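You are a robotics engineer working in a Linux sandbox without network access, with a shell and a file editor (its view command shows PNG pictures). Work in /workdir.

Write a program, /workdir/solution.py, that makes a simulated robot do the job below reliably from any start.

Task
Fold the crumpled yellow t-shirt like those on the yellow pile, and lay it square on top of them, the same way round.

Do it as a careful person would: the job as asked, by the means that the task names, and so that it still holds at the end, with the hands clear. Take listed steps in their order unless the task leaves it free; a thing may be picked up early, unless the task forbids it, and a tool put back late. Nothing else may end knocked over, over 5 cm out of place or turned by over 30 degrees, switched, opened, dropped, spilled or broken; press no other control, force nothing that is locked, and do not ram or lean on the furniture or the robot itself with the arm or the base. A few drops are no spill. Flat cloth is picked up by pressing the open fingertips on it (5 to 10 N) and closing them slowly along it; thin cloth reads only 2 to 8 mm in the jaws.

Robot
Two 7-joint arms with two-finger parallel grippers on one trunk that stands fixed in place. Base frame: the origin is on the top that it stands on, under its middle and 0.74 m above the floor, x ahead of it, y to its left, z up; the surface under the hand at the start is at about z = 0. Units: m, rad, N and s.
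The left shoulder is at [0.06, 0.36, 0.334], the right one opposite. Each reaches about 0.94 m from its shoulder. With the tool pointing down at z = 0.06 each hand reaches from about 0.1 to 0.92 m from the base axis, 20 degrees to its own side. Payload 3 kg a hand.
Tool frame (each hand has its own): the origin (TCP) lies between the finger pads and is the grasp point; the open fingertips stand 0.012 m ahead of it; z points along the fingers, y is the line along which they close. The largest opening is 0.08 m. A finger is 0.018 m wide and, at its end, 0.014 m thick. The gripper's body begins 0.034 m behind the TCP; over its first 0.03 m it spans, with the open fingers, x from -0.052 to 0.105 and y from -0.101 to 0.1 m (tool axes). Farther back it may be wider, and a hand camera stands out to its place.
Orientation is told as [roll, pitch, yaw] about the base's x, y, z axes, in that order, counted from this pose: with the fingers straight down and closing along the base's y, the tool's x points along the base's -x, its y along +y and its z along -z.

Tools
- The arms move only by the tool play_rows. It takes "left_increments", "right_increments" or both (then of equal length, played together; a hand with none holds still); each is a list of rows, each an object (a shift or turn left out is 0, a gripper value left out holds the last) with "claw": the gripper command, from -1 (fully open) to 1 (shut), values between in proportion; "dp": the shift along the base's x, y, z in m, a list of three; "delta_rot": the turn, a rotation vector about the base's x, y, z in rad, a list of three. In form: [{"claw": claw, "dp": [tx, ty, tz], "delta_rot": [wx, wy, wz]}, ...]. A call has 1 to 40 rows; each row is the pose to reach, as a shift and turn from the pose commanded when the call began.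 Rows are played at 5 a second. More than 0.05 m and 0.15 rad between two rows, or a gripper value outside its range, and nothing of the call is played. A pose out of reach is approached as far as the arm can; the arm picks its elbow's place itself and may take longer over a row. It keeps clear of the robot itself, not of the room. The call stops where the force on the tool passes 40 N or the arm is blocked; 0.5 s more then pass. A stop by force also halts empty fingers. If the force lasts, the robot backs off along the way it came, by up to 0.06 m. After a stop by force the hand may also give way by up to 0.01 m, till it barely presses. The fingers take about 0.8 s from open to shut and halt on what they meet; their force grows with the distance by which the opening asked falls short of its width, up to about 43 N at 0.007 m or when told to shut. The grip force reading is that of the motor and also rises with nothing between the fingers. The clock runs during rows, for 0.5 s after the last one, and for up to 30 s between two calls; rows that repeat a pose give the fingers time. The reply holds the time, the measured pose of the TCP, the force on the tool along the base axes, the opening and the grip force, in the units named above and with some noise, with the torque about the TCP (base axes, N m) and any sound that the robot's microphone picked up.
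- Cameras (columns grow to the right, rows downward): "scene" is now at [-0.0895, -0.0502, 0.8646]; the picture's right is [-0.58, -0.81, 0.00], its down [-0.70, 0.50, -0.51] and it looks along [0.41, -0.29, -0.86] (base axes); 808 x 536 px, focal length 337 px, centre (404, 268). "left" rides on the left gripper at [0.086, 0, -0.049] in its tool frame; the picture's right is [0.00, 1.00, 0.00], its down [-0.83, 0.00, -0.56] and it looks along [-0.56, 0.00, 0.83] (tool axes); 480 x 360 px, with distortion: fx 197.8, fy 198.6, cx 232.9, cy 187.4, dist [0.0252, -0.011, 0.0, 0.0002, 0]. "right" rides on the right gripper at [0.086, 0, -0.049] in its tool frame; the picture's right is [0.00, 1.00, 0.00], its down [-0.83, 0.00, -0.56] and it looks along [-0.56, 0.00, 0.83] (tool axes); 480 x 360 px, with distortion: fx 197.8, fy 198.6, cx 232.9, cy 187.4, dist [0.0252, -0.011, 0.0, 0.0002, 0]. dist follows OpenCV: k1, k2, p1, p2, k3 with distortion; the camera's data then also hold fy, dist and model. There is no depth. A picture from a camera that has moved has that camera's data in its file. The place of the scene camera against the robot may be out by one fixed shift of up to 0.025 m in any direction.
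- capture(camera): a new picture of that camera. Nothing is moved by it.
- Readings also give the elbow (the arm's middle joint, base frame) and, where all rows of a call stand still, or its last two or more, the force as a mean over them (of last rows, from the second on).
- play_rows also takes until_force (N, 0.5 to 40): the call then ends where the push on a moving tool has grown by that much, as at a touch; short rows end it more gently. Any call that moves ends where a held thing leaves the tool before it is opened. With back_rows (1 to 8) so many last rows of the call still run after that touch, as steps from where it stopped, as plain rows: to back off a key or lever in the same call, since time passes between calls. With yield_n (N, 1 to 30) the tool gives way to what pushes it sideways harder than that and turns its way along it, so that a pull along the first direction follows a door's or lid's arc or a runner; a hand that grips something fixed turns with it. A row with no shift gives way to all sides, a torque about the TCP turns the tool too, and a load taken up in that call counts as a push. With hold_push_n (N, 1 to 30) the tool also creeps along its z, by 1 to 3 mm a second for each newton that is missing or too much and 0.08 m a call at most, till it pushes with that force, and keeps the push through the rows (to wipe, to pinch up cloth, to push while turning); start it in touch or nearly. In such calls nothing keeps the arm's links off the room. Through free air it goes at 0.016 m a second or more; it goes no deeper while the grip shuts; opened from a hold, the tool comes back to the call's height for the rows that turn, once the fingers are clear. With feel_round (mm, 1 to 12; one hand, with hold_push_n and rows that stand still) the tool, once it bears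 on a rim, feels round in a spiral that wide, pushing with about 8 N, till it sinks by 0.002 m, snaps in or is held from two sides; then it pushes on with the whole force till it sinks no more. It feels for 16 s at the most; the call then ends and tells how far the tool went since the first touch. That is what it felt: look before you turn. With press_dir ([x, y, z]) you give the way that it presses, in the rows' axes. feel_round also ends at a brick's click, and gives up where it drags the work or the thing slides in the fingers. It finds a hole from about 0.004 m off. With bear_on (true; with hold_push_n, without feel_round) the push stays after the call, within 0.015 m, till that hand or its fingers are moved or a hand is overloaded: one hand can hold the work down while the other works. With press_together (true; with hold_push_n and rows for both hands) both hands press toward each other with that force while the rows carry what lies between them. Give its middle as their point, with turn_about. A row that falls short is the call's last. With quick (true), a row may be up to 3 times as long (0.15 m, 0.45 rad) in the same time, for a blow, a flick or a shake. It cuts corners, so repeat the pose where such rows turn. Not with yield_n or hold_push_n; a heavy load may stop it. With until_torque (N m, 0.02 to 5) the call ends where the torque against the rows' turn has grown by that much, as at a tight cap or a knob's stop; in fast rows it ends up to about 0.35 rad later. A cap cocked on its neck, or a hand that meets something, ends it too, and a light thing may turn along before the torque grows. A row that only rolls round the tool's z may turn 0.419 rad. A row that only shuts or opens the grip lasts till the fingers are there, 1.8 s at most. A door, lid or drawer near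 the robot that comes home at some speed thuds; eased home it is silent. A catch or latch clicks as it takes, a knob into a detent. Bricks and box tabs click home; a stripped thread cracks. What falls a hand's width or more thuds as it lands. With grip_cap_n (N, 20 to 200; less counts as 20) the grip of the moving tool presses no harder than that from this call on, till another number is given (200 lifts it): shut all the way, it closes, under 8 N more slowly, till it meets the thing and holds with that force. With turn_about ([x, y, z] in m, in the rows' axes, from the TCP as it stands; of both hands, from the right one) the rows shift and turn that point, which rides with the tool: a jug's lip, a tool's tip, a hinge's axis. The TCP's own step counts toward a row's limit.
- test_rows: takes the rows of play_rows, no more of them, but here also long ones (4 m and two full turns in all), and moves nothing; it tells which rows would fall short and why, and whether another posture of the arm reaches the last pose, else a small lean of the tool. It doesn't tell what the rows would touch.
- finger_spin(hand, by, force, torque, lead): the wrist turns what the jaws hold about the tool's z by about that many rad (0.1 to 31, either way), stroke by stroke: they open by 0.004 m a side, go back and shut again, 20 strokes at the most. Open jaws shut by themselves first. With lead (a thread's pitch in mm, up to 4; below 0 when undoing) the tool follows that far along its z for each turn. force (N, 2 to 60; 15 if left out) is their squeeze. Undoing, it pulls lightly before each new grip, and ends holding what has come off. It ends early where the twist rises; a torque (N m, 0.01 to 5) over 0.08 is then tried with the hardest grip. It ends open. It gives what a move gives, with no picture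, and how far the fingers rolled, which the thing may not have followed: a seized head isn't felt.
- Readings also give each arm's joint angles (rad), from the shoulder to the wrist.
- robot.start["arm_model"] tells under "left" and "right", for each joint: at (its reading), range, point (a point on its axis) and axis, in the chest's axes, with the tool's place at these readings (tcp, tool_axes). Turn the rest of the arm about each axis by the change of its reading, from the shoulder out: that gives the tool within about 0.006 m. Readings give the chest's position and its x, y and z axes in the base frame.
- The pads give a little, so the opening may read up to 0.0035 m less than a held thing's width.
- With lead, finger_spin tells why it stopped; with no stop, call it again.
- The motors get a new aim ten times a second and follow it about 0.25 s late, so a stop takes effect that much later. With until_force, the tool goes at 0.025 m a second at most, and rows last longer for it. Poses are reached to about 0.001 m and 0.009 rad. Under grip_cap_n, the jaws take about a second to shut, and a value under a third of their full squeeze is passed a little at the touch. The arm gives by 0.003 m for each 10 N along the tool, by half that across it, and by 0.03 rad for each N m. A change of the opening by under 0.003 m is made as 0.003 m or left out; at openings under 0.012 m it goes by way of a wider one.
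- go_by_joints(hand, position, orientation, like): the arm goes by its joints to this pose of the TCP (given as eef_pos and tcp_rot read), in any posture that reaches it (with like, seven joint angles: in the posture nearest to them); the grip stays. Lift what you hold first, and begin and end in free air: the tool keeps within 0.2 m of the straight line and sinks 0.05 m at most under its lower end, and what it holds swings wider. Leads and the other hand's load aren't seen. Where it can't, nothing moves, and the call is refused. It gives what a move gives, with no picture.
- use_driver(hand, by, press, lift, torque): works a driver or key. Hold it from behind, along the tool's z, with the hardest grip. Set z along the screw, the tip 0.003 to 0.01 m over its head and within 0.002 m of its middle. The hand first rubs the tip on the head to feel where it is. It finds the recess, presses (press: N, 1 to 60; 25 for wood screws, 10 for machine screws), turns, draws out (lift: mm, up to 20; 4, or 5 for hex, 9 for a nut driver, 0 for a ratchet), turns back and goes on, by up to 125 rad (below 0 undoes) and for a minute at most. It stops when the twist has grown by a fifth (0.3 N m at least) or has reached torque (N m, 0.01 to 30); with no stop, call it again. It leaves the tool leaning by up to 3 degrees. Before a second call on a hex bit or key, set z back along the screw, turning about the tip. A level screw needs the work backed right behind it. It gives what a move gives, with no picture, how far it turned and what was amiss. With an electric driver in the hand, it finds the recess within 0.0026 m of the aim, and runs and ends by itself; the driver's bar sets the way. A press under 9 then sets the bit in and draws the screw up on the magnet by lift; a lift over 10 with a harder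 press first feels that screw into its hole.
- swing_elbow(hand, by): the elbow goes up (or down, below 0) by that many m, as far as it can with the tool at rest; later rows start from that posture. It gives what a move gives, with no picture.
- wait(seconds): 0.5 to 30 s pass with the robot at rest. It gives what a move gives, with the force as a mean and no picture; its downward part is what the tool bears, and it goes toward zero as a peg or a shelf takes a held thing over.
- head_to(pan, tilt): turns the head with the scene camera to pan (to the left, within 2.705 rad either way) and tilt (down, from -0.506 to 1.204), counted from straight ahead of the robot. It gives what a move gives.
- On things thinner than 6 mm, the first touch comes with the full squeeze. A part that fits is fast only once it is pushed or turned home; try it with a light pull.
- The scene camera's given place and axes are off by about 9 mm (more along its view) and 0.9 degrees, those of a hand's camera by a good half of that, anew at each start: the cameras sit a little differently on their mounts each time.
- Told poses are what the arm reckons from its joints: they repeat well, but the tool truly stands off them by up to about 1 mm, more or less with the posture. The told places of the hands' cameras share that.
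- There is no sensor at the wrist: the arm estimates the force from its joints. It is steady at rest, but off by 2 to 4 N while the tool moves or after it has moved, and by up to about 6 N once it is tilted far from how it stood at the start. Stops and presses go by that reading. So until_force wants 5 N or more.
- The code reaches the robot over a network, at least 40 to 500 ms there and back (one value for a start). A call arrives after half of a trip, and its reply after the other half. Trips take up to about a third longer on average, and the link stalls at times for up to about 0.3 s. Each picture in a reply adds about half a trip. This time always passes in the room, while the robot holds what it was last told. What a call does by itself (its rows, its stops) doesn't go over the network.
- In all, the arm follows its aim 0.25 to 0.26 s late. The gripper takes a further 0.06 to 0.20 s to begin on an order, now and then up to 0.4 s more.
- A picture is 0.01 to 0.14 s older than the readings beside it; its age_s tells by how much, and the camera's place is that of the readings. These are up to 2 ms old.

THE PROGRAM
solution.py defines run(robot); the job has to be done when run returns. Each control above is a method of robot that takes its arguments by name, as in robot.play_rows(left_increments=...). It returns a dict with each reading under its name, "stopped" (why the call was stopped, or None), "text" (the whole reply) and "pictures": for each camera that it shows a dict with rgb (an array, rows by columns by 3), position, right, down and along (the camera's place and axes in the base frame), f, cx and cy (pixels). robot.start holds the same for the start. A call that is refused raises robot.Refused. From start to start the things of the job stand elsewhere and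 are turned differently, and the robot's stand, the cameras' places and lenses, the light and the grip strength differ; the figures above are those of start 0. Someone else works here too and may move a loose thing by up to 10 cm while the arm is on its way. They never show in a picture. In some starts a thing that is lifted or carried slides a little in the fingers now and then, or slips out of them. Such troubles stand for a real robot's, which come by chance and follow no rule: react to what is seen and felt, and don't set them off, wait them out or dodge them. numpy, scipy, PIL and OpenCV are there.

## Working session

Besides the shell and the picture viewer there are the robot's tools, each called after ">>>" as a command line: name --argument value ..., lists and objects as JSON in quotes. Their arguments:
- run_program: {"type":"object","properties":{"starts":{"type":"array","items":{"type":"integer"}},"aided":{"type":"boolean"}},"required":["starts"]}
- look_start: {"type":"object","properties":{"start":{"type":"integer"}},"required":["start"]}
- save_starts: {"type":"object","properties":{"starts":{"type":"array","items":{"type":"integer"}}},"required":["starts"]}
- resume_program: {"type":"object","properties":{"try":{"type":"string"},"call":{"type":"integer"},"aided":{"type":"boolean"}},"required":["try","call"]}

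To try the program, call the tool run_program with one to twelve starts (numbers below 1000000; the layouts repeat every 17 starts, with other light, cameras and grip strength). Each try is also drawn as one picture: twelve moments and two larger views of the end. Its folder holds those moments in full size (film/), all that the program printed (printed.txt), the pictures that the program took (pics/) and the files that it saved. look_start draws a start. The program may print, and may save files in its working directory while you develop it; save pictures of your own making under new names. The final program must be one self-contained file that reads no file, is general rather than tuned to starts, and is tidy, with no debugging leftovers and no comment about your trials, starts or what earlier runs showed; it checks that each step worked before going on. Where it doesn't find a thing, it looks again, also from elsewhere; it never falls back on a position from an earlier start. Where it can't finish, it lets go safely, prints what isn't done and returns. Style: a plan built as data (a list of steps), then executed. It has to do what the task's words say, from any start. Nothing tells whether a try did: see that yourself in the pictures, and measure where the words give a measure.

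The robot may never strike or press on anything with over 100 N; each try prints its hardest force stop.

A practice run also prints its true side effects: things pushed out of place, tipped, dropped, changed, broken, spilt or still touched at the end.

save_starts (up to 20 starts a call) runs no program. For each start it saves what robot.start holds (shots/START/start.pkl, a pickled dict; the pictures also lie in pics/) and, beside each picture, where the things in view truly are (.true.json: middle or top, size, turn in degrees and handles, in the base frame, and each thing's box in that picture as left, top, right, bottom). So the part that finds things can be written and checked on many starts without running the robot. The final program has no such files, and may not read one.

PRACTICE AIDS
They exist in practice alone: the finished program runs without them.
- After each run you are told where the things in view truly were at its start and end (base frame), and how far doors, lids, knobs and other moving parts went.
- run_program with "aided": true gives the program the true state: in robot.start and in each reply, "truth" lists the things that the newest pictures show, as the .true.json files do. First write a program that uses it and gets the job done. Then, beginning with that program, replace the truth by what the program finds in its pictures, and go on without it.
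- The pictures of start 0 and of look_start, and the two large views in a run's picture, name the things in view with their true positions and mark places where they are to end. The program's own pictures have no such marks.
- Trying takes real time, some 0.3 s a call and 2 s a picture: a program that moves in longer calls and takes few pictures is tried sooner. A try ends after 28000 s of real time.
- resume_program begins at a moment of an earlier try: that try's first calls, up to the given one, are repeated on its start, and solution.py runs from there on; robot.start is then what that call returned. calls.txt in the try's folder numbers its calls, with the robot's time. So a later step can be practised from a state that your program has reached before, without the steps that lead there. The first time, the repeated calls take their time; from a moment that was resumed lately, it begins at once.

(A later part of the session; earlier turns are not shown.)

```bash
cd /workdir && cat src/motion.py && cat src/vision.py
```

```text
import math
import time
from collections import namedtuple

import cv2
import numpy as np
from scipy import ndimage, optimize
from scipy.spatial.transform import Rotation

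HANDS = ("left", "right")
OTHER = {"left": "right", "right": "left"}
SIDE = {"left": 1.0, "right": -1.0}


def unit(vector):
    vector = np.asarray(vector, float)
    return vector / max(np.linalg.norm(vector), 1e-9)


def heading(vector):
    return math.atan2(vector[1], vector[0])


def direction(angle):
    return np.array([math.cos(angle), math.sin(angle)])


def across(vector):
    """The vector turned a quarter turn to the left."""
    return np.array([-vector[1], vector[0]])


def wrap(angle, middle=0.0, period=2 * math.pi):
    return middle + (angle - middle + period / 2) % period - period / 2


# ---------------------------------------------------------------- arms

SHOULDER = {"left": np.array([0.06, 0.36]), "right": np.array([0.06, -0.36])}
SHOULDER_HEIGHT = 0.334
UPPER_ARM, FOREARM, ELBOW_OFFSET = 0.3266, 0.3928, 0.2554
WRIST_BACK, WRIST_ASIDE = 0.207, 0.088
LEAST_WRIST_REACH = 0.255       # nearer to its shoulder, the arm swings its elbow round
ELBOW_LIMIT_X = -0.11           # a wall stands close behind the robot
INWARD_YAW = {"left": -math.pi / 2, "right": math.pi / 2}
MAX_ROWS = 40
ROW_TIME = 0.2


class Pose(namedtuple("Pose", "xy z yaw lean")):
    """A tool pose: the fingers are tipped toward the level vector lean, by its length in rad."""

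    def __new__(cls, xy, z, yaw, lean=(0.0, 0.0)):
        return super().__new__(cls, np.array(xy, float), float(z), float(yaw), np.array(lean, float))

    @property
    def position(self):
        return np.append(self.xy, self.z)

    @property
    def rotation(self):
        return Rotation.from_rotvec([self.lean[1], -self.lean[0], 0.0]) * Rotation.from_rotvec([0.0, 0.0, self.yaw])

    def at(self, z):
        return Pose(self.xy, z, self.yaw, self.lean)

    def toward(self, goal, share):
        return Pose(*(here + share * (there - here) for here, there in zip(self, goal)))


def needed_lean(hand, xy, z):
    """How far the fingers must point toward their own arm's foot for the arm to keep its posture."""
    out = xy - SHOULDER[hand]
    lean = np.arange(-0.9, 0.9, 0.005)
    radial = np.linalg.norm(out) + WRIST_BACK * np.sin(lean) - WRIST_ASIDE * np.cos(lean)
    rise = z + WRIST_BACK * np.cos(lean) + WRIST_ASIDE * np.sin(lean) - SHOULDER_HEIGHT
    reach = np.hypot(radial, rise)
    spread = np.arccos(np.clip((UPPER_ARM ** 2 + reach ** 2 - FOREARM ** 2) / (2 * UPPER_ARM * reach), -1, 1))
    elbow_x = SHOULDER[hand][0] + UPPER_ARM * np.sin(np.arctan2(radial, rise) - spread - ELBOW_OFFSET) * unit(out)[0]
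    cramped = (reach < LEAST_WRIST_REACH) | (elbow_x < ELBOW_LIMIT_X) | (radial < 0.05)
    return float(lean[cramped].max(initial=-0.9))


def eased(hand, pose):
    """The pose with the lean that the arm needs there, raised if the gripper's body would meet the table."""
    inward = unit(SHOULDER[hand] - pose.xy)
    lean = pose.lean + inward * max(0.0, needed_lean(hand, pose.xy, pose.z) - pose.lean @ inward)
    pose = Pose(pose.xy, pose.z, pose.yaw, lean)
    body = pose.rotation.apply([[x, y, 0.034] for x in (0.052, -0.105) for y in (0.1, -0.1)])
    return pose.at(max(pose.z, 0.008 - body[:, 2].min()))


def jaw_yaw(hand, closing):
    """The yaw at which the fingers close along a direction, with the camera away from the other hand."""
    return wrap(heading(closing) - math.pi / 2, 0.9 * INWARD_YAW[hand], math.pi)


class Arms:
    """Queues rows for both hands and plays them in as few calls as possible."""

    def __init__(self, robot):
        self.robot = robot
        self.state = robot.start
        self.goal = {hand: self.measured(hand) for hand in HANDS}
        self.aim = dict(self.goal)
        self.queue = []

    def measured(self, hand):
        rotation = Rotation.from_euler("xyz", self.state[hand + "_tcp_rot"])
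        fingers = rotation.apply([0.0, 0.0, -1.0])
        lean = unit(fingers[:2]) * math.acos(np.clip(-fingers[2], -1, 1))
        yaw = (Pose((0, 0), 0, 0, lean).rotation.inv() * rotation).as_rotvec()[2]
        position = self.state[hand + "_eef_pos"]
        return Pose(position[:2], position[2], wrap(yaw, 0.7 * INWARD_YAW[hand]), lean)

    def width(self, hand):
        return self.state[hand + "_width"]

    def push(self, hand):
        return self.state[hand + "_ft_force"][2]

    def to(self, goals, speed=0.24, rows=1, opening=None):
        """Queues a straight move; a speed over 0.25 m/s uses the robot's long rows."""
        start, self.goal = self.goal, {**self.goal, **goals}

        def poses(share):
            return {hand: eased(hand, start[hand].toward(self.goal[hand], share)) if hand in goals else before[hand]
                    for hand in HANDS}

        before = self.queue[-1][0] if self.queue else self.aim
        step = speed * ROW_TIME
        shares = np.linspace(0.0, 1.0, 13)
        path = [before] + [poses(share) for share in shares[1:]]
        cost = np.cumsum([0.0] + [1e-6 + max(
            max(np.linalg.norm(b[hand].position - a[hand].position) / step,
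                (b[hand].rotation * a[hand].rotation.inv()).magnitude() / np.clip(2.2 * step, 0.1, 0.3))
            for hand in HANDS) for a, b in zip(path, path[1:])])
        rows = max(rows, math.ceil(cost[-1]))
        claws = {hand: float(np.clip(1.0 - gap / 0.04, -1.0, 1.0)) for hand, gap in (opening or {}).items()}
        for share in np.interp(np.arange(1, rows + 1) / rows * cost[-1], cost, shares):
            self.queue.append((poses(share), claws, speed > 0.25))
        return self

    def rest(self, seconds, opening=None):
        return self.to({}, rows=max(1, round(seconds / ROW_TIME)), opening=opening)

    def rows_for(self, hand, part):
        aim, rows = self.aim[hand], []
        for poses, claws, _ in part:
            rows.append({"dp": (poses[hand].position - aim.position).tolist(),
                         "delta_rot": (poses[hand].rotation * aim.rotation.inv()).as_rotvec().tolist()})
            if hand in claws:
                rows[-1]["claw"] = claws[hand]
        return rows if any("claw" in row or np.abs(row["dp"] + row["delta_rot"]).max() > 1e-6 for row in rows) else None

    def play(self, **options):
        """Plays the queue; returns why it was stopped, or None."""
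        queue, self.queue = self.queue, []
        for first in range(0, len(queue), MAX_ROWS):
            part = queue[first:first + MAX_ROWS]
            rows = {hand: self.rows_for(hand, part) for hand in HANDS}
            moving = [hand for hand in HANDS if rows[hand]]
            if not moving:
                self.state = self.robot.wait(seconds=max(0.5, ROW_TIME * len(part)))
                continue
            quick = {"quick": True} if any(row[2] for row in part) else {}
            self.state = self.robot.play_rows(**{hand + "_increments": rows[hand] for hand in moving}, **quick, **options)
            astray = [hand for hand in moving
                      if np.linalg.norm(part[-1][0][hand].position - self.measured(hand).position) > 0.015]
            if self.state["stopped"] or astray:
                self.aim.update({hand: self.measured(hand) for hand in moving})
                self.goal = dict(self.aim)
                return self.state["stopped"] or "the %s hand fell short" % astray[0]
            self.aim.update({hand: part[-1][0][hand] for hand in moving})
        return None


# ---------------------------------------------------------------- pictures and maps

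CELL = 0.002
MAP_LOW = np.array([-0.02, -0.80])
MAP_SHAPE = (320, 900)
MAP_XY = MAP_LOW + CELL * np.stack(np.indices(MAP_SHAPE), axis=-1)


def disc(radius):
    size = 2 * round(radius / CELL) + 1
    return cv2.getStructuringElement(cv2.MORPH_ELLIPSE, (size, size))


def grow(mask, radius):
    return cv2.dilate(mask.astype(np.uint8), disc(radius)) > 0


def shrink(mask, radius):
    return cv2.erode(mask.astype(np.uint8), disc(radius)) > 0


def blobs(mask, least_area):
    """The connected parts of a mask, largest first."""
    count, labels, stats, _ = cv2.connectedComponentsWithStats(mask.astype(np.uint8))
    order = sorted(range(1, count), key=lambda k: -stats[k, cv2.CC_STAT_AREA])
    return [labels == k for k in order if stats[k, cv2.CC_STAT_AREA] * CELL ** 2 >= least_area]


def area_of(mask):
    return float(mask.sum()) * CELL ** 2


def paint(polygon):
    mask = np.zeros(MAP_SHAPE, np.uint8)
    cells = (np.asarray(polygon) - MAP_LOW) / CELL
    cv2.fillPoly(mask, [np.round(8 * cells[:, ::-1]).astype(np.int32)], 1, shift=3)
    return mask > 0


def sample(field, points):
    cells = (np.asarray(points) - MAP_LOW) / CELL
    return ndimage.map_coordinates(field, np.moveaxis(cells, -1, 0), order=1, mode="nearest")


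def outline_of(mask):
    contours, _ = cv2.findContours(mask.astype(np.uint8), cv2.RETR_EXTERNAL, cv2.CHAIN_APPROX_NONE)
    return MAP_LOW + CELL * max(contours, key=len)[:, 0, ::-1]


class View:
    """One picture with its camera; mount is the camera's error (shift, turn) in its own axes."""

    def __init__(self, name, picture, mount=np.zeros(6)):
        self.name, self.picture = name, picture
        told = np.column_stack([picture["right"], picture["down"], picture["along"]])
        self.axes = told @ Rotation.from_rotvec(mount[3:]).as_matrix()
        self.place = np.asarray(picture["position"], float) + told @ mount[:3]
        self.focal = np.array([picture["f"], picture.get("fy", picture["f"])])
        self.centre = np.array([picture["cx"], picture["cy"]])
        self.radial = picture.get("dist", [0.0, 0.0])[:2]

    def swell(self, ray):
        square = np.minimum((ray ** 2).sum(-1, keepdims=True), 3.0)
        return 1.0 + self.radial[0] * square + self.radial[1] * square ** 2

    def pixels(self, xy, z):
        local = (xy - self.place[:2]) @ self.axes[:2] + (z - self.place[2]) * self.axes[2]
        ray = local[..., :2] / np.maximum(local[..., 2:], 1e-3)
        return self.centre + self.focal * ray * self.swell(ray)

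    def ground(self, pixels, z):
        seen = ray = (pixels - self.centre) / self.focal
        for _ in range(3):
            ray = seen / self.swell(ray)
        sight = ray @ self.axes[:, :2].T + self.axes[:, 2]
        return self.place[:2] + sight[..., :2] * (z - self.place[2]) / sight[..., 2:]

    def map(self, z):
        """The picture redrawn from above on a level plane."""
        return Colours(self.picture["rgb"], self.pixels(MAP_XY, z))


def chroma(rgb):
    log = np.log(rgb + 8.0)
    return log[..., 0] - log[..., 1], log[..., 2] - log[..., 1], log.mean(-1)


class Colours:
    """A picture sampled at a grid of pixels and sorted by colour, measured against the table's blue."""

    def __init__(self, rgb, pixels):
        rgb = cv2.GaussianBlur(rgb.astype(np.float32), (0, 0), 0.6)
        red, blue, _ = chroma(rgb[::3, ::3])
        bluish = (blue - red > 0.25) & (blue > 0.1)
        usable = bluish.sum() > 200
        table_red, table_blue = (np.median(red[bluish]), np.median(blue[bluish])) if usable else (-0.18, 0.25)
        pixels = pixels.astype(np.float32)
        self.seen = ((pixels > 1) & (pixels < np.array(rgb.shape[1::-1]) - 2)).all(-1)
        self.rgb = cv2.remap(rgb, pixels[..., 0], pixels[..., 1], cv2.INTER_LINEAR)
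        red, blue, self.light = chroma(self.rgb)
        red, blue = red - table_red, blue - table_blue
        off_grey = red + 0.7 * blue
        self.table = self.seen & (np.abs(off_grey) < 0.08) & (blue > -0.11)
        self.yellow = self.seen & (blue < -0.45) & (off_grey < -0.11)
        self.sun = self.seen & (red > 0.7) & (blue < -0.6)
        self.sea = self.seen & (off_grey < -0.11) & (red < 0.03) & (blue > -0.3)
        self.floor = self.seen & (off_grey > 0.12) & (blue > -0.58)
        self.cloth = self.seen & ((off_grey < -0.11) | (blue < -0.7) & (red > 0.3))

    def grain(self):
        """The table's fine mottling, and where it is clearly visible."""
        weight = shrink(cv2.medianBlur(self.table.astype(np.uint8), 5), 0.008).astype(np.float32)

        def smooth(sigma):
            return cv2.GaussianBlur(self.light * weight, (0, 0), sigma) / (cv2.GaussianBlur(weight, (0, 0), sigma) + 1e-4)

        return np.clip(smooth(1.2) - smooth(4.0), -0.012, 0.012) * weight, weight


def match_grain(first, second, reach):
    """Pairs of map points at which two maps show the same patch of table."""
    (grain_a, weight_a), (grain_b, weight_b) = first, second
    half, pairs = 22, []
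    edge = half + reach
    grain_b = np.pad(grain_b, edge)
    cover = cv2.blur(weight_a * weight_b, (2 * half + 1, 2 * half + 1))
    for i in range(half, MAP_SHAPE[0] - half, half):
        for j in range(half, MAP_SHAPE[1] - half, half):
            if cover[i, j] < 0.7:
                continue
            score = cv2.matchTemplate(grain_b[i:i + 2 * edge + 1, j:j + 2 * edge + 1],
                                      grain_a[i - half:i + half + 1, j - half:j + half + 1], cv2.TM_CCOEFF_NORMED)
            r, c = np.unravel_index(score.argmax(), score.shape)
            if score[r, c] < 0.35 or not (0 < r < 2 * reach and 0 < c < 2 * reach):
                continue
            fine = [0.5 * (before - after) / (before - 2 * peak + after - 1e-9)
                    for before, peak, after in (score[r - 1:r + 2, c], score[r, c - 1:c + 2])]
            pairs.append([MAP_XY[i, j], MAP_XY[i, j] + CELL * (np.array([r, c]) + fine - reach)])
    return np.array(pairs).reshape(-1, 2, 2)


def calibrate(shots):
    """Finds the mount errors under which all pictures show the table's grain at the same places."""
    names = ("scene",) + HANDS
    spread = np.array([[0.015] * 3 + [0.012] * 3] + [[0.004] * 3 + [0.007] * 3] * 2)
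    mounts = np.zeros((3, 6))

    def views_for(values):
        return [View(name, picture, values[names.index(name)]) for name, picture in shots]

    def gaps(values, matches):
        views = views_for(values)
        return np.concatenate([views[a].ground(pixels_a, 0.0) - views[b].ground(pixels_b, 0.0)
                               for a, b, pixels_a, pixels_b in matches])

    def misfit(scaled, matches, slack):
        gap = gaps(scaled.reshape(3, 6) * spread, matches) / slack
        return np.concatenate([(gap / np.sqrt(1.0 + (gap ** 2).sum(1, keepdims=True) / 4.0)).ravel(), scaled])

    agreeing = 0
    for reach, slacks in ((30, (0.02, 0.008, 0.003)), (5, (0.0015,))):
        views = views_for(mounts)
        grains = [view.map(0.0).grain() for view in views]
        matches = []
        for b in range(len(views)):
            for a in range(b):
                if views[a].name != "scene" or views[b].name != "scene":
                    pairs = match_grain(grains[a], grains[b], reach)
                    matches.append((a, b, views[a].pixels(pairs[:, 0], 0.0), views[b].pixels(pairs[:, 1], 0.0)))
        for slack in slacks:
            mounts = spread * optimize.least_squares(misfit, (mounts / spread).ravel(), args=(matches, slack),
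                                                     max_nfev=15).x.reshape(3, 6)
        agreeing = int((np.linalg.norm(gaps(mounts, matches), axis=1) < 0.003).sum())
    return dict(zip(names, mounts)), agreeing
```

```bash
cd /workdir && cat src/dev.py && cat src/exp.py && cat tools/dbg.py tools/show.py tools/vis.py tools/fake.py tools/kin.py
```

```text
import os, re, pickle
START = int(re.search(r'start(\d+)', os.getcwd()).group(1)) if 'start' in os.getcwd() else -1
def log(*a):
    with open('log.txt', 'a') as f: print(*a, file=f)
class Log:
    """development wrapper"""
    def __init__(self, robot):
        self._r = robot; self.start = robot.start; self.Refused = robot.Refused; self.t0 = time.time(); self.n = 0
        self.truth = robot.start.get('truth')
    def shirt(self):
        return [t for t in self.truth if 'own_corners' in t][0]
    def __getattr__(self, name):
        f = getattr(self._r, name)
        def g(**kw):
            res = f(**kw); self.n += 1
            s = f"#{self.n} {name} {kw.get('camera','')} real {time.time()-self.t0:.0f} clock {res.get('clock')} {res.get('stopped') or ''}"
            if 'clock' in res:
                for h in HANDS:
                    if name != 'play_rows' or h + '_increments' in kw:
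                        s += f"\n      {h[0]} {res[h+'_eef_pos']} {res[h+'_tcp_rot']} F{res[h+'_ft_force']} w{res[h+'_width']} g{res[h+'_gripper_force']}"
                        s += f"\n        q{h[0]} {res[h+'_joint angles']}"
                extra = [l for l in res['text'].split('\n') if not l.startswith(('left', 'right', 'chest', 'clock', 'head'))]
                if extra: s += '\n      ' + str(extra)
            if res.get('truth'):
                if any('own_corners' in t for t in res['truth']):
                    self.truth = res['truth']; t = self.shirt()
                    if 'clock' in res: s += f"\n      T {t['own_corners']} neck {t['neck']} open {t['lies_open']} top {t['top_z']}"
            log(s)
            return res
        return g
_dbg = [0]
def draw(rgb, mask=None, pts=(), name='', lines=()):
    im = np.clip(rgb, 0, 255).astype(np.uint8)[..., ::-1].copy()
    if mask is not None:
        im[mask & ~shrink(mask, CELL)] = (255, 0, 255)
    for l in lines:
        cv2.polylines(im, [np.round((np.asarray(l) - MAP_LOW) / CELL)[:, ::-1].astype(np.int32)], True, (0, 255, 0), 1)
    for p in pts:
        cv2.circle(im, tuple(int(v) for v in ((np.asarray(p) - MAP_LOW) / CELL)[::-1]), 3, (0, 0, 255), -1)
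    im = im[::-1, ::-1].copy()
    cv2.putText(im, f'{START}/{_dbg[0]} {name}', (200, 14), 0, .5, (0, 255, 255))
    cv2.imwrite(f'dbg{_dbg[0]:02d}.png', im); _dbg[0] += 1


def tips(mask, radius=0.03):
    pts = outline_of(mask)
    k = disc(radius).astype(np.float32); k /= k.sum()
    inside = sample(cv2.filter2D(mask.astype(np.float32), -1, k), pts)
    return pts, inside
def tip_axis(mask, p, radius=0.04):
    xy = MAP_XY[mask]; near = xy[np.linalg.norm(xy-p, axis=1) < radius]
    return unit(p - near.mean(0))

def run(robot):
    robot = Log(robot); a = Arms(robot); YAW = INWARD_YAW
    robot.head_to(pan=0, tilt=1.1)
    shots = []
    def shot(c): return robot.capture(camera=c)['pictures'][c]
    a.to(dict(left=Pose((0.44,0.42),0.30,0,(-0.5,0)), right=Pose((0.44,-0.22),0.30,0,(-0.5,0))),speed=0.5).rest(0.4).play()
    shots += [(c, shot(c)) for c in HANDS]
    home = dict(left=Pose((0.38,0.25),0.26,YAW['left']), right=Pose((0.38,-0.28),0.26,YAW['right']))
    a.to(home,speed=0.5).rest(0.4).play()
    shots += [(c, shot(c)) for c in ('scene','left','right')]
    mounts, n = calibrate(shots); pickle.dump(mounts, open('mounts.pkl','wb'))
    M = View('left', shots[0][1], mounts['left']).map(0.035); pc = MAP_XY[blobs(M.sun,0.0008)[0]].mean(0) - [0.026,0]
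    box = pc + np.array([[.125,.105],[.125,-.11],[-.135,-.11],[-.135,.105]])
    def look(cams, z=0.004):
        cloth = np.zeros(MAP_SHAPE,bool); table = cloth.copy(); rgb=None
        for c in cams:
            v = View(c, shot(c), mounts[c]); m = v.map(z)
            sh = np.vstack([box, v.ground(v.pixels(box,0.045), z)])
            ok = ~paint(cv2.convexHull(sh.astype(np.float32))[:,0])
            cloth |= m.cloth & grow(m.yellow,0.03) & ok; table |= (m.table | m.floor & (MAP_XY[...,0]>0.44)) & ok
            if rgb is None: rgb = m.rgb
        mask = ndimage.binary_fill_holes(shrink(grow(cloth & ~table,0.004),0.004))
        mask = grow(shrink(mask,0.002),0.002)
        return blobs(mask, 0.002)[0], rgb
    def pinch(grips, z=0.0135, gap=0.05):
        above = {h: Pose(p - 0.005*d, 0.12, jaw_yaw(h, d)) for h,(p,d) in grips.items()}
        a.to(above, speed=0.6, opening={h: gap for h in grips})
        a.to({h: g.at(0.03) for h,g in above.items()}, speed=0.4)
        a.to({h: g.at(z) for h,g in above.items()}, speed=0.06).rest(0.2).play()
        a.rest(0.2, {h:0 for h in grips}).play()
    def release(hands):
        a.rest(0.2, {h:0.06 for h in hands})
        a.to({h: a.goal[h].at(a.goal[h].z+0.08) for h in hands}, speed=0.4)
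    mask, rgb = look(('scene','left','right'), 0.01)
    pts, ins = tips(mask); p = pts[ins.argmin()]
    hand = 'right'
    pinch({hand: (p, tip_axis(mask,p))}, z=0.015)
    yc = min(0.0, pc[1]-0.33)
    for k in range(4):
        s = SIDE[hand]; o = OTHER[hand]
        a.to({hand: a.goal[hand].at(0.15), o: Pose((0.40,-s*0.42+yc),0.26,YAW[o])}, speed=0.5)
        a.to({hand: Pose((0.33, yc - s*0.17), 0.54, YAW[hand])}, speed=0.5).rest(0.4)
        a.to({hand: Pose((0.33, yc - s*0.17), 0.45, YAW[hand])}, speed=0.3)
        a.to({hand: Pose((0.38, yc + s*0.3), 0.09, YAW[hand]), o: Pose((0.38,-s*0.3+yc),0.24,YAW[o])}, speed=0.35).play()
        mask, rgb = look(('scene', o))
        pts, ins = tips(mask); dist = np.linalg.norm(pts-a.aim[hand].xy,axis=1)
        i = (dist - 0.15*ins).argmax(); p = pts[i]
        d = tip_axis(mask, p); draw(rgb, mask, [p], f'len {dist[i]:.3f} {dist.max():.3f} w {a.width(hand)}'); log('tip', p, d, dist[i])
        pinch({o: (p, d)})
        if k > 0 and dist[i] > 0.415 or k == 3: break
        release([hand]); hand = o
    def both(x, z, sp, y=yc): return {h: Pose((x, y+SIDE[h]*sp/2), z, YAW[h]) for h in HANDS}
    def gap(): return np.linalg.norm(a.aim['left'].position-a.aim['right'].position)
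    span = gap() + 0.005; log('span', span)
    a.to(both(0.36,0.2,span-0.02),speed=0.4).to(both(0.25,0.36,span),speed=0.4).rest(0.6).play()
    a.to(both(0.25,0.28,span),speed=0.3).to(both(0.48,0.05,span),speed=0.3).to(both(0.55,0.03,span),speed=0.24).play()
    mask, rgb = look(('scene',))
    pts, ins = tips(mask); i = (-pts[:,0] - 0.15*ins).argmax(); p = pts[i]; d = tip_axis(mask,p)
    dist = {h: np.linalg.norm(a.aim[h].xy-p) for h in HANDS}
    keep = min(dist, key=dist.get); o = OTHER[keep]
    draw(rgb, mask, [p], f'keep {keep} {dist[keep]:.3f} {dist[o]:.3f}')
    release([o])
    pinch({o: (p, d)})
    span = gap(); log('span', span)
    a.to({h: a.goal[h].at(0.12) for h in HANDS},speed=0.4).to(both(0.45,0.47,span),speed=0.4).rest(0.6).play()
    v = View('scene', shot('scene'), mounts['scene'])
    Y, Z = np.meshgrid(np.arange(-0.13,0.13,CELL)+yc, np.arange(0.12,0.42,CELL))
    C = Colours(v.picture['rgb'], v.pixels(np.stack([Y*0+0.45, Y],-1), Z[...,None]))
    front = area_of(C.sun) > 0.0005; log('sun', area_of(C.sun), area_of(C.sea))
    if front:
        a.to(both(0.57,0.45,span),speed=0.4).to(both(0.57,0.12,span),speed=0.4).to(both(0.45,0.04,span),speed=0.3).to(both(0.17,0.03,span,0),speed=0.24)
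    else:
        a.to(both(0.14,0.47,span,0),speed=0.3).rest(0.8).to(both(0.14,0.40,span,0),speed=0.24).to(both(0.5,0.05,span),speed=0.24).to(both(0.56,0.03,span),speed=0.24)
    a.play()
    mask, rgb = look(('scene',)); draw(rgb, mask, name=f'front {front}')
    if not front: return
    release(HANDS); a.to(home,speed=0.6).play()
    mask, rgb = look(('scene','left','right')); draw(rgb, mask)
import sys,glob
sys.path.insert(0,'/workdir/tools')
from vis import *
import re
n=int(sys.argv[1]); only=[int(x) for x in sys.argv[2].split(',')] if len(sys.argv)>2 and sys.argv[2]!='-' else None
lo=int(sys.argv[3]) if len(sys.argv)>3 else 0; hi=int(sys.argv[4]) if len(sys.argv)>4 else 999
runs=sorted(glob.glob(f'/workdir/runs/{n:03d}_*'),key=lambda r:int(re.search(r'start(\d+)',r).group(1)))
rows=[]
for r in runs:
    if only and int(re.search(r'start(\d+)',r).group(1)) not in only: continue
    fs=sorted(glob.glob(r+'/dbg*.png'))[lo:hi]
    rows.append([cv2.imread(f)[:,190:-140] if cv2.imread(f).shape[1]==900 else cv2.imread(f) for f in fs])
k=max(len(r) for r in rows)
if len(rows)>1 and k<=4:
    ims=sum([r+[rows[0][0]*0]*(k-len(r)) for r in rows],[]); im=tile(ims,k)
else: im=tile(sum(rows,[]),4)
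if im.shape[1]>1800: im=cv2.resize(im,None,fx=1800/im.shape[1],fy=1800/im.shape[1],interpolation=cv2.INTER_AREA)
cv2.imwrite('/workdir/pics/o.png',im)
import sys,glob,re
sys.path.insert(0,'/workdir/tools')
from vis import *
run=sorted(glob.glob(f'/workdir/runs/{int(sys.argv[1]):03d}_*'))[0]
fs=sorted(glob.glob(run+'/pics/*.png'))
lo=int(sys.argv[2]) if len(sys.argv)>2 else 1; hi=int(sys.argv[3]) if len(sys.argv)>3 else 9999
fs=[f for f in fs if lo<=int(f.split('/')[-1][:3])<=hi]
ims=[]
for f in fs:
    im=cv2.imread(f)
    im=cv2.resize(im,(640,int(640*im.shape[0]/im.shape[1])),interpolation=cv2.INTER_AREA if 'scene' in f else cv2.INTER_CUBIC)
    cv2.putText(im,f.split('/')[-1],(5,20),0,.6,(0,255,255),2); ims.append(im)
cv2.imwrite('/workdir/pics/o.png',tile(ims,3)); print([f.split('/')[-1] for f in fs])
import cv2, numpy as np, pickle, json
def project(cam, P):
    P=np.asarray(P,float); d=P-np.asarray(cam['position'])
    z=d@np.asarray(cam['along']); x=d@np.asarray(cam['right'])/z; y=d@np.asarray(cam['down'])/z
    if 'dist' in cam:
        k1,k2,p1,p2,k3=cam['dist']; r2=x*x+y*y; r2c=np.minimum(r2,3.0)
        k=1+k1*r2c+k2*r2c**2+k3*r2c**3
        x,y=x*k+2*p1*x*y+p2*(r2+2*x*x), y*k+p1*(r2+2*y*y)+2*p2*x*y
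    u=cam['cx']+cam['f']*x; v=cam['cy']+cam.get('fy',cam['f'])*y
    u=np.where(z>0.01,u,-1e4)
    return np.stack([u,v],-1)
def ortho(cam, xr=(-0.35,0.55), yr=(-0.9,0.9), res=0.002, z=0.0, grid=True):
    xs=np.arange(xr[1],xr[0],-res); ys=np.arange(yr[1],yr[0],-res)
    X,Y=np.meshgrid(xs,ys,indexing='ij')
    uv=project(cam,np.stack([X,Y,X*0+z],-1)).astype(np.float32)
    im=cv2.remap(np.ascontiguousarray(cam['rgb'][...,::-1]),uv[...,0],uv[...,1],cv2.INTER_CUBIC)
    if grid:
        o=im.copy()
        for x in np.arange(np.ceil(xr[0]*10),np.floor(xr[1]*10)+1)/10:
            r=int(round((xr[1]-x)/res)); cv2.line(o,(0,r),(im.shape[1],r),(255,255,255),1); cv2.putText(im,f'{x:.1f}',(2,r-2),0,.4,(255,255,255));cv2.putText(o,f'{x:.1f}',(2,r-2),0,.4,(255,255,255))
        for y in np.arange(np.ceil(yr[0]*10),np.floor(yr[1]*10)+1)/10:
            c=int(round((yr[1]-y)/res)); cv2.line(o,(c,0),(c,im.shape[0]),(255,255,255),1); cv2.putText(im,f'{y:.1f}',(c+2,12),0,.4,(255,255,255));cv2.putText(o,f'{y:.1f}',(c+2,12),0,.4,(255,255,255))
        im=cv2.addWeighted(im,.75,o,.25,0)
    return im
def load(png):
    c=json.load(open(png[:-4]+'.json')); c['rgb']=cv2.imread(png)[...,::-1]; return c
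def tile(ims,n):
    h=max(i.shape[0] for i in ims); w=max(i.shape[1] for i in ims)
    ims=[cv2.copyMakeBorder(i,0,h-i.shape[0],0,w-i.shape[1],0) for i in ims]
    while len(ims)%n: ims.append(ims[0]*0)
    return np.vstack([np.hstack(ims[k:k+n]) for k in range(0,len(ims),n)])
# dry run of solution.py against a kinematic dummy: checks row limits and code paths
import sys,pickle,os,numpy as np,glob
sys.path.insert(0,'/workdir/tools')
from vis import load
from scipy.spatial.transform import Rotation as R
class Fake:
    class Refused(Exception): pass
    def __init__(s,run):
        n=int(run.split('start')[1]); s.start=pickle.load(open(f'/workdir/shots/{n%17}/start.pkl','rb')); s.st={k:v for k,v in s.start.items() if k!='pictures'}
        s.pics={c:[f for f in sorted(glob.glob(run+f'/pics/*_{c}.png'))[1:]] for c in('scene','left','right')}; s.st['clock']=0.
    def head_to(s,**k): return dict(s.st)
    def wait(s,**k): return dict(s.st)
    def go_by_joints(s,hand,position,orientation,like=None):
        s.st[hand+'_eef_pos']=list(position); s.st[hand+'_tcp_rot']=list(orientation); return dict(s.st)
    def capture(s,camera):
        l=s.pics[camera]; f=l.pop(0) if len(l)>1 else l[0]
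        return dict(pictures={camera:load(f)},stopped=None,text='')
    def play_rows(s,quick=False,**k):
        for h in('left','right'):
            rows=k.get(h+'_increments')
            if not rows: continue
            assert len(rows)<=40
            p=np.zeros(3); r=R.identity(); m=3 if quick else 1
            for x in rows:
                q=R.from_rotvec(x['delta_rot']); assert np.linalg.norm(x['dp']-p)<=.05*m,(h,x,p); assert (q*r.inv()).magnitude()<=.15*m,(h,x,(q*r.inv()).magnitude())
                p=np.array(x['dp']); r=q
                if 'claw' in x: s.st[h+'_width']=max(.003,.04*(1-x['claw']))
            s.st[h+'_eef_pos']=list(np.round(s.st[h+'_eef_pos']+p,6)); s.st[h+'_tcp_rot']=list(np.round((r*R.from_euler('xyz',s.st[h+'_tcp_rot'])).as_euler('xyz'),6))
            s.st[h+'_ft_force']=[0,0,max(0,(0.016-s.st[h+'_eef_pos'][2])*3000)]
            n=len(rows)
        s.st['clock']+=.2*n+.5
        return dict(s.st)
if __name__=='__main__':
    run=sys.argv[1]; d='/tmp/fake_start'+run.split('start')[1]; os.makedirs(d,exist_ok=True); os.chdir(d); os.system('rm -f *')
    import runpy; f=Fake('/workdir/runs/'+run); runpy.run_path('/workdir/solution.py')['run'](f); print('ok clock',f.st['clock'])
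import pickle, numpy as np
from scipy.spatial.transform import Rotation as R
AM=pickle.load(open('/workdir/shots/0/start.pkl','rb'))['arm_model']
def fk(h,q):
    m=AM[h]; P=np.array(m['point']+[m['tcp']]); A=np.array(m['axis'])
    for i in range(7):
        r=R.from_rotvec(A[i]/np.linalg.norm(A[i])*(q[i]-m['at'][i])); P[i+1:]=P[i]+r.apply(P[i+1:]-P[i]); 
        if i<6: A[i+1:]=r.apply(A[i+1:])
    return P+[0,0,.334]
if __name__=='__main__':
    np.set_printoptions(precision=3,suppress=True)
    print(fk('left',[2.738, 1.052, -1.587, 3.03, 1.489, 1.066, -1.838]))
    print(fk('right',[0.305, -0.735, -0.113, 2.869, -0.087, 1.007, -1.304]))
```

View /workdir/start0/pics/000_scene.png

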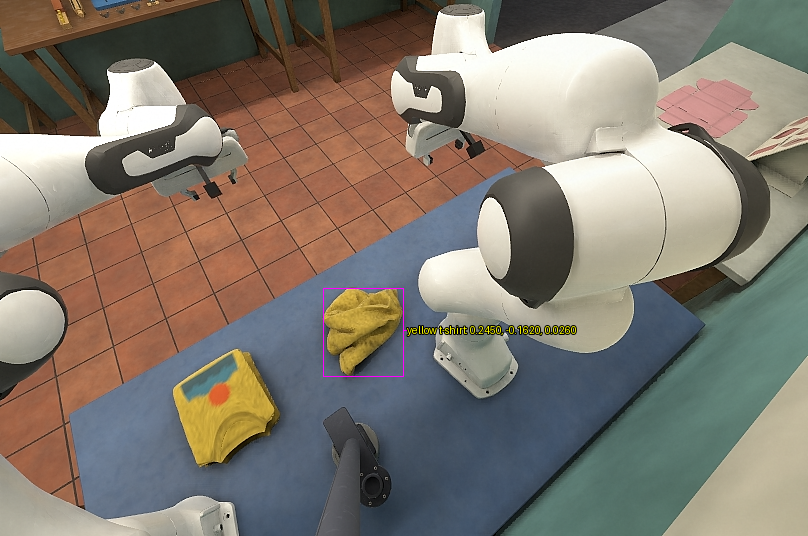

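>>> run_program --starts '[0,4,5,9,10,16]' --aided true

```text
start 0: the program crashed; ended at 27 s after 22 calls; force stops 1, the hardest at 40 N; side effects: none; picture: runs/008_start0/film.png
truly, at the start (base frame, m): yellow t-shirt middle [0.245, -0.162, 0.026], its own corners (two of the hem, then the upper outer ends) [[0.227, -0.155, 0.001], [0.26, -0.213, 0.001], [0.281, -0.25, 0.005], [0.181, -0.087, 0.001]], the middle of its top edge [0.243, -0.277, 0.001], 24% lying open
truly, at the end (base frame, m): yellow t-shirt middle [0.245, -0.162, 0.026], its own corners (two of the hem, then the upper outer ends) [[0.227, -0.155, 0.001], [0.26, -0.213, 0.001], [0.281, -0.25, 0.005], [0.181, -0.087, 0.001]], the middle of its top edge [0.243, -0.277, 0.001], 24% lying open
Traceback (most recent call last):
  File "solution.py", line 455, in run
    pinch({o: (p, d)})
    ~~~~~^^^^^^^^^^^^^
  File "solution.py", line 435, in pinch
    a.to({h: g.at(z) for h,g in above.items()}, speed=0.06).rest(0.2).play()
    ~~~~~~~~~~~~~~~~~~~~~~~~~~~~~~~~~~~~~~~~~~~~~~~~~~~~~~~~~~~~~~~~~~~~~~^^
  File "solution.py", line 167, in play
    self.state = self.robot.play_rows(**{hand + "_increments": rows[hand] for hand in moving}, **quick, **options)
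                 ~~~~~~~~~~~~~~~~~~~~^^^^^^^^^^^^^^^^^^^^^^^^^^^^^^^^^^^^^^^^^^^^^^^^^^^^^^^^^^^^^^^^^^^^^^^^^^^^^
  File "solution.py", line 368, in g
    res = f(**kw); self.n += 1
Refused: 1.5216535814793224 is not a number from -1.5 to 1.5

start 4: the program ran to its end; ended at 85 s after 42 calls; force stops 0; side effects: child tee is still touched; pressed on workshop walls with the arm or base; picture: runs/008_start4/film.png
truly, at the start (base frame, m): yellow t-shirt middle [0.218, -0.042, 0.026], its own corners (two of the hem, then the upper outer ends) [[0.199, -0.044, 0.001], [0.254, -0.082, 0.001], [0.289, -0.105, 0.005], [0.127, -0.004, 0.001]], the middle of its top edge [0.267, -0.146, 0.001], 24% lying open; folded yellow t-shirt middle [0.305, 0.355, 0.031], turned 91.0 degrees
truly, at the end (base frame, m): yellow t-shirt middle [0.236, 0.0, 0.265], its own corners (two of the hem, then the upper outer ends) [[0.247, 0.225, 0.18], [0.239, 0.179, 0.466], [0.233, -0.179, 0.462], [0.245, -0.026, 0.001]], the middle of its top edge [0.226, -0.181, 0.207], 13% lying open

start 5: the program ran to its end; ended at 83 s after 46 calls; force stops 0; side effects: none; picture: runs/008_start5/film.png
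truly, at the start (base frame, m): yellow t-shirt middle [0.249, 0.113, 0.026], its own corners (two of the hem, then the upper outer ends) [[0.233, 0.123, 0.001], [0.255, 0.06, 0.001], [0.27, 0.021, 0.005], [0.198, 0.198, 0.001]], the middle of its top edge [0.228, 0.0, 0.001], 24% lying open; folded yellow t-shirt middle [0.305, 0.455, 0.031], turned 91.0 degrees; folded yellow t-shirt middle [0.295, 0.451, 0.01], turned 89.0 degrees
truly, at the end (base frame, m): yellow t-shirt middle [0.375, -0.139, 0.007], its own corners (two of the hem, then the upper outer ends) [[0.522, -0.207, -0.048], [0.529, -0.143, -0.071], [0.416, -0.124, 0.001], [0.322, -0.214, 0.017]], the middle of its top edge [0.165, -0.135, 0.005], 34% lying open; folded yellow t-shirt middle [0.295, 0.451, 0.01], turned 89.0 degrees; folded yellow t-shirt middle [0.305, 0.455, 0.031], turned 91.0 degrees

start 9: the program ran to its end; ended at 49 s after 32 calls; force stops 1, the hardest at 40 N; side effects: pressed on workshop walls with the arm or base; picture: runs/008_start9/film.png
truly, at the start (base frame, m): yellow t-shirt middle [0.285, -0.027, 0.026], its own corners (two of the hem, then the upper outer ends) [[0.267, -0.025, 0.001], [0.312, -0.073, 0.001], [0.342, -0.103, 0.005], [0.204, 0.03, 0.001]], the middle of its top edge [0.312, -0.139, 0.001], 24% lying open; folded yellow t-shirt middle [0.305, 0.355, 0.031], turned 91.0 degrees
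truly, at the end (base frame, m): yellow t-shirt middle [0.285, -0.027, 0.026], its own corners (two of the hem, then the upper outer ends) [[0.267, -0.025, 0.001], [0.312, -0.073, 0.001], [0.342, -0.103, 0.005], [0.204, 0.03, 0.001]], the middle of its top edge [0.312, -0.139, 0.001], 24% lying open

start 10: the program ran to its end; ended at 55 s after 32 calls; force stops 0; side effects: child tee is still touched; pressed on workshop walls with the arm or base; picture: runs/008_start10/film.png
truly, at the start (base frame, m): yellow t-shirt middle [0.274, -0.002, 0.026], its own corners (two of the hem, then the upper outer ends) [[0.257, 0.004, 0.001], [0.291, -0.053, 0.001], [0.314, -0.088, 0.005], [0.207, 0.07, 0.001]], the middle of its top edge [0.277, -0.117, 0.001], 24% lying open
truly, at the end (base frame, m): yellow t-shirt middle [0.225, 0.128, 0.187], its own corners (two of the hem, then the upper outer ends) [[0.157, 0.174, 0.218], [0.216, 0.148, 0.458], [0.255, 0.16, 0.121], [0.295, 0.119, 0.001]], the middle of its top edge [0.199, 0.12, 0.015], 14% lying open

start 16: the program ran to its end; ended at 52 s after 32 calls; force stops 0; side effects: child tee is still touched; pressed on workshop walls with the arm or base; picture: runs/008_start16/film.png
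truly, at the start (base frame, m): yellow t-shirt middle [0.262, 0.241, 0.026], its own corners (two of the hem, then the upper outer ends) [[0.245, 0.25, 0.001], [0.271, 0.188, 0.001], [0.288, 0.149, 0.005], [0.207, 0.323, 0.001]], the middle of its top edge [0.247, 0.127, 0.001], 24% lying open; folded yellow t-shirt middle [0.305, 0.655, 0.031], turned 91.0 degrees; folded yellow t-shirt middle [0.295, 0.651, 0.01], turned 89.0 degrees
truly, at the end (base frame, m): yellow t-shirt middle [0.239, 0.007, 0.273], its own corners (two of the hem, then the upper outer ends) [[0.255, 0.168, 0.206], [0.25, 0.172, 0.447], [0.24, -0.169, 0.468], [0.252, 0.019, 0.016]], the middle of its top edge [0.236, -0.162, 0.206], 15% lying open
```

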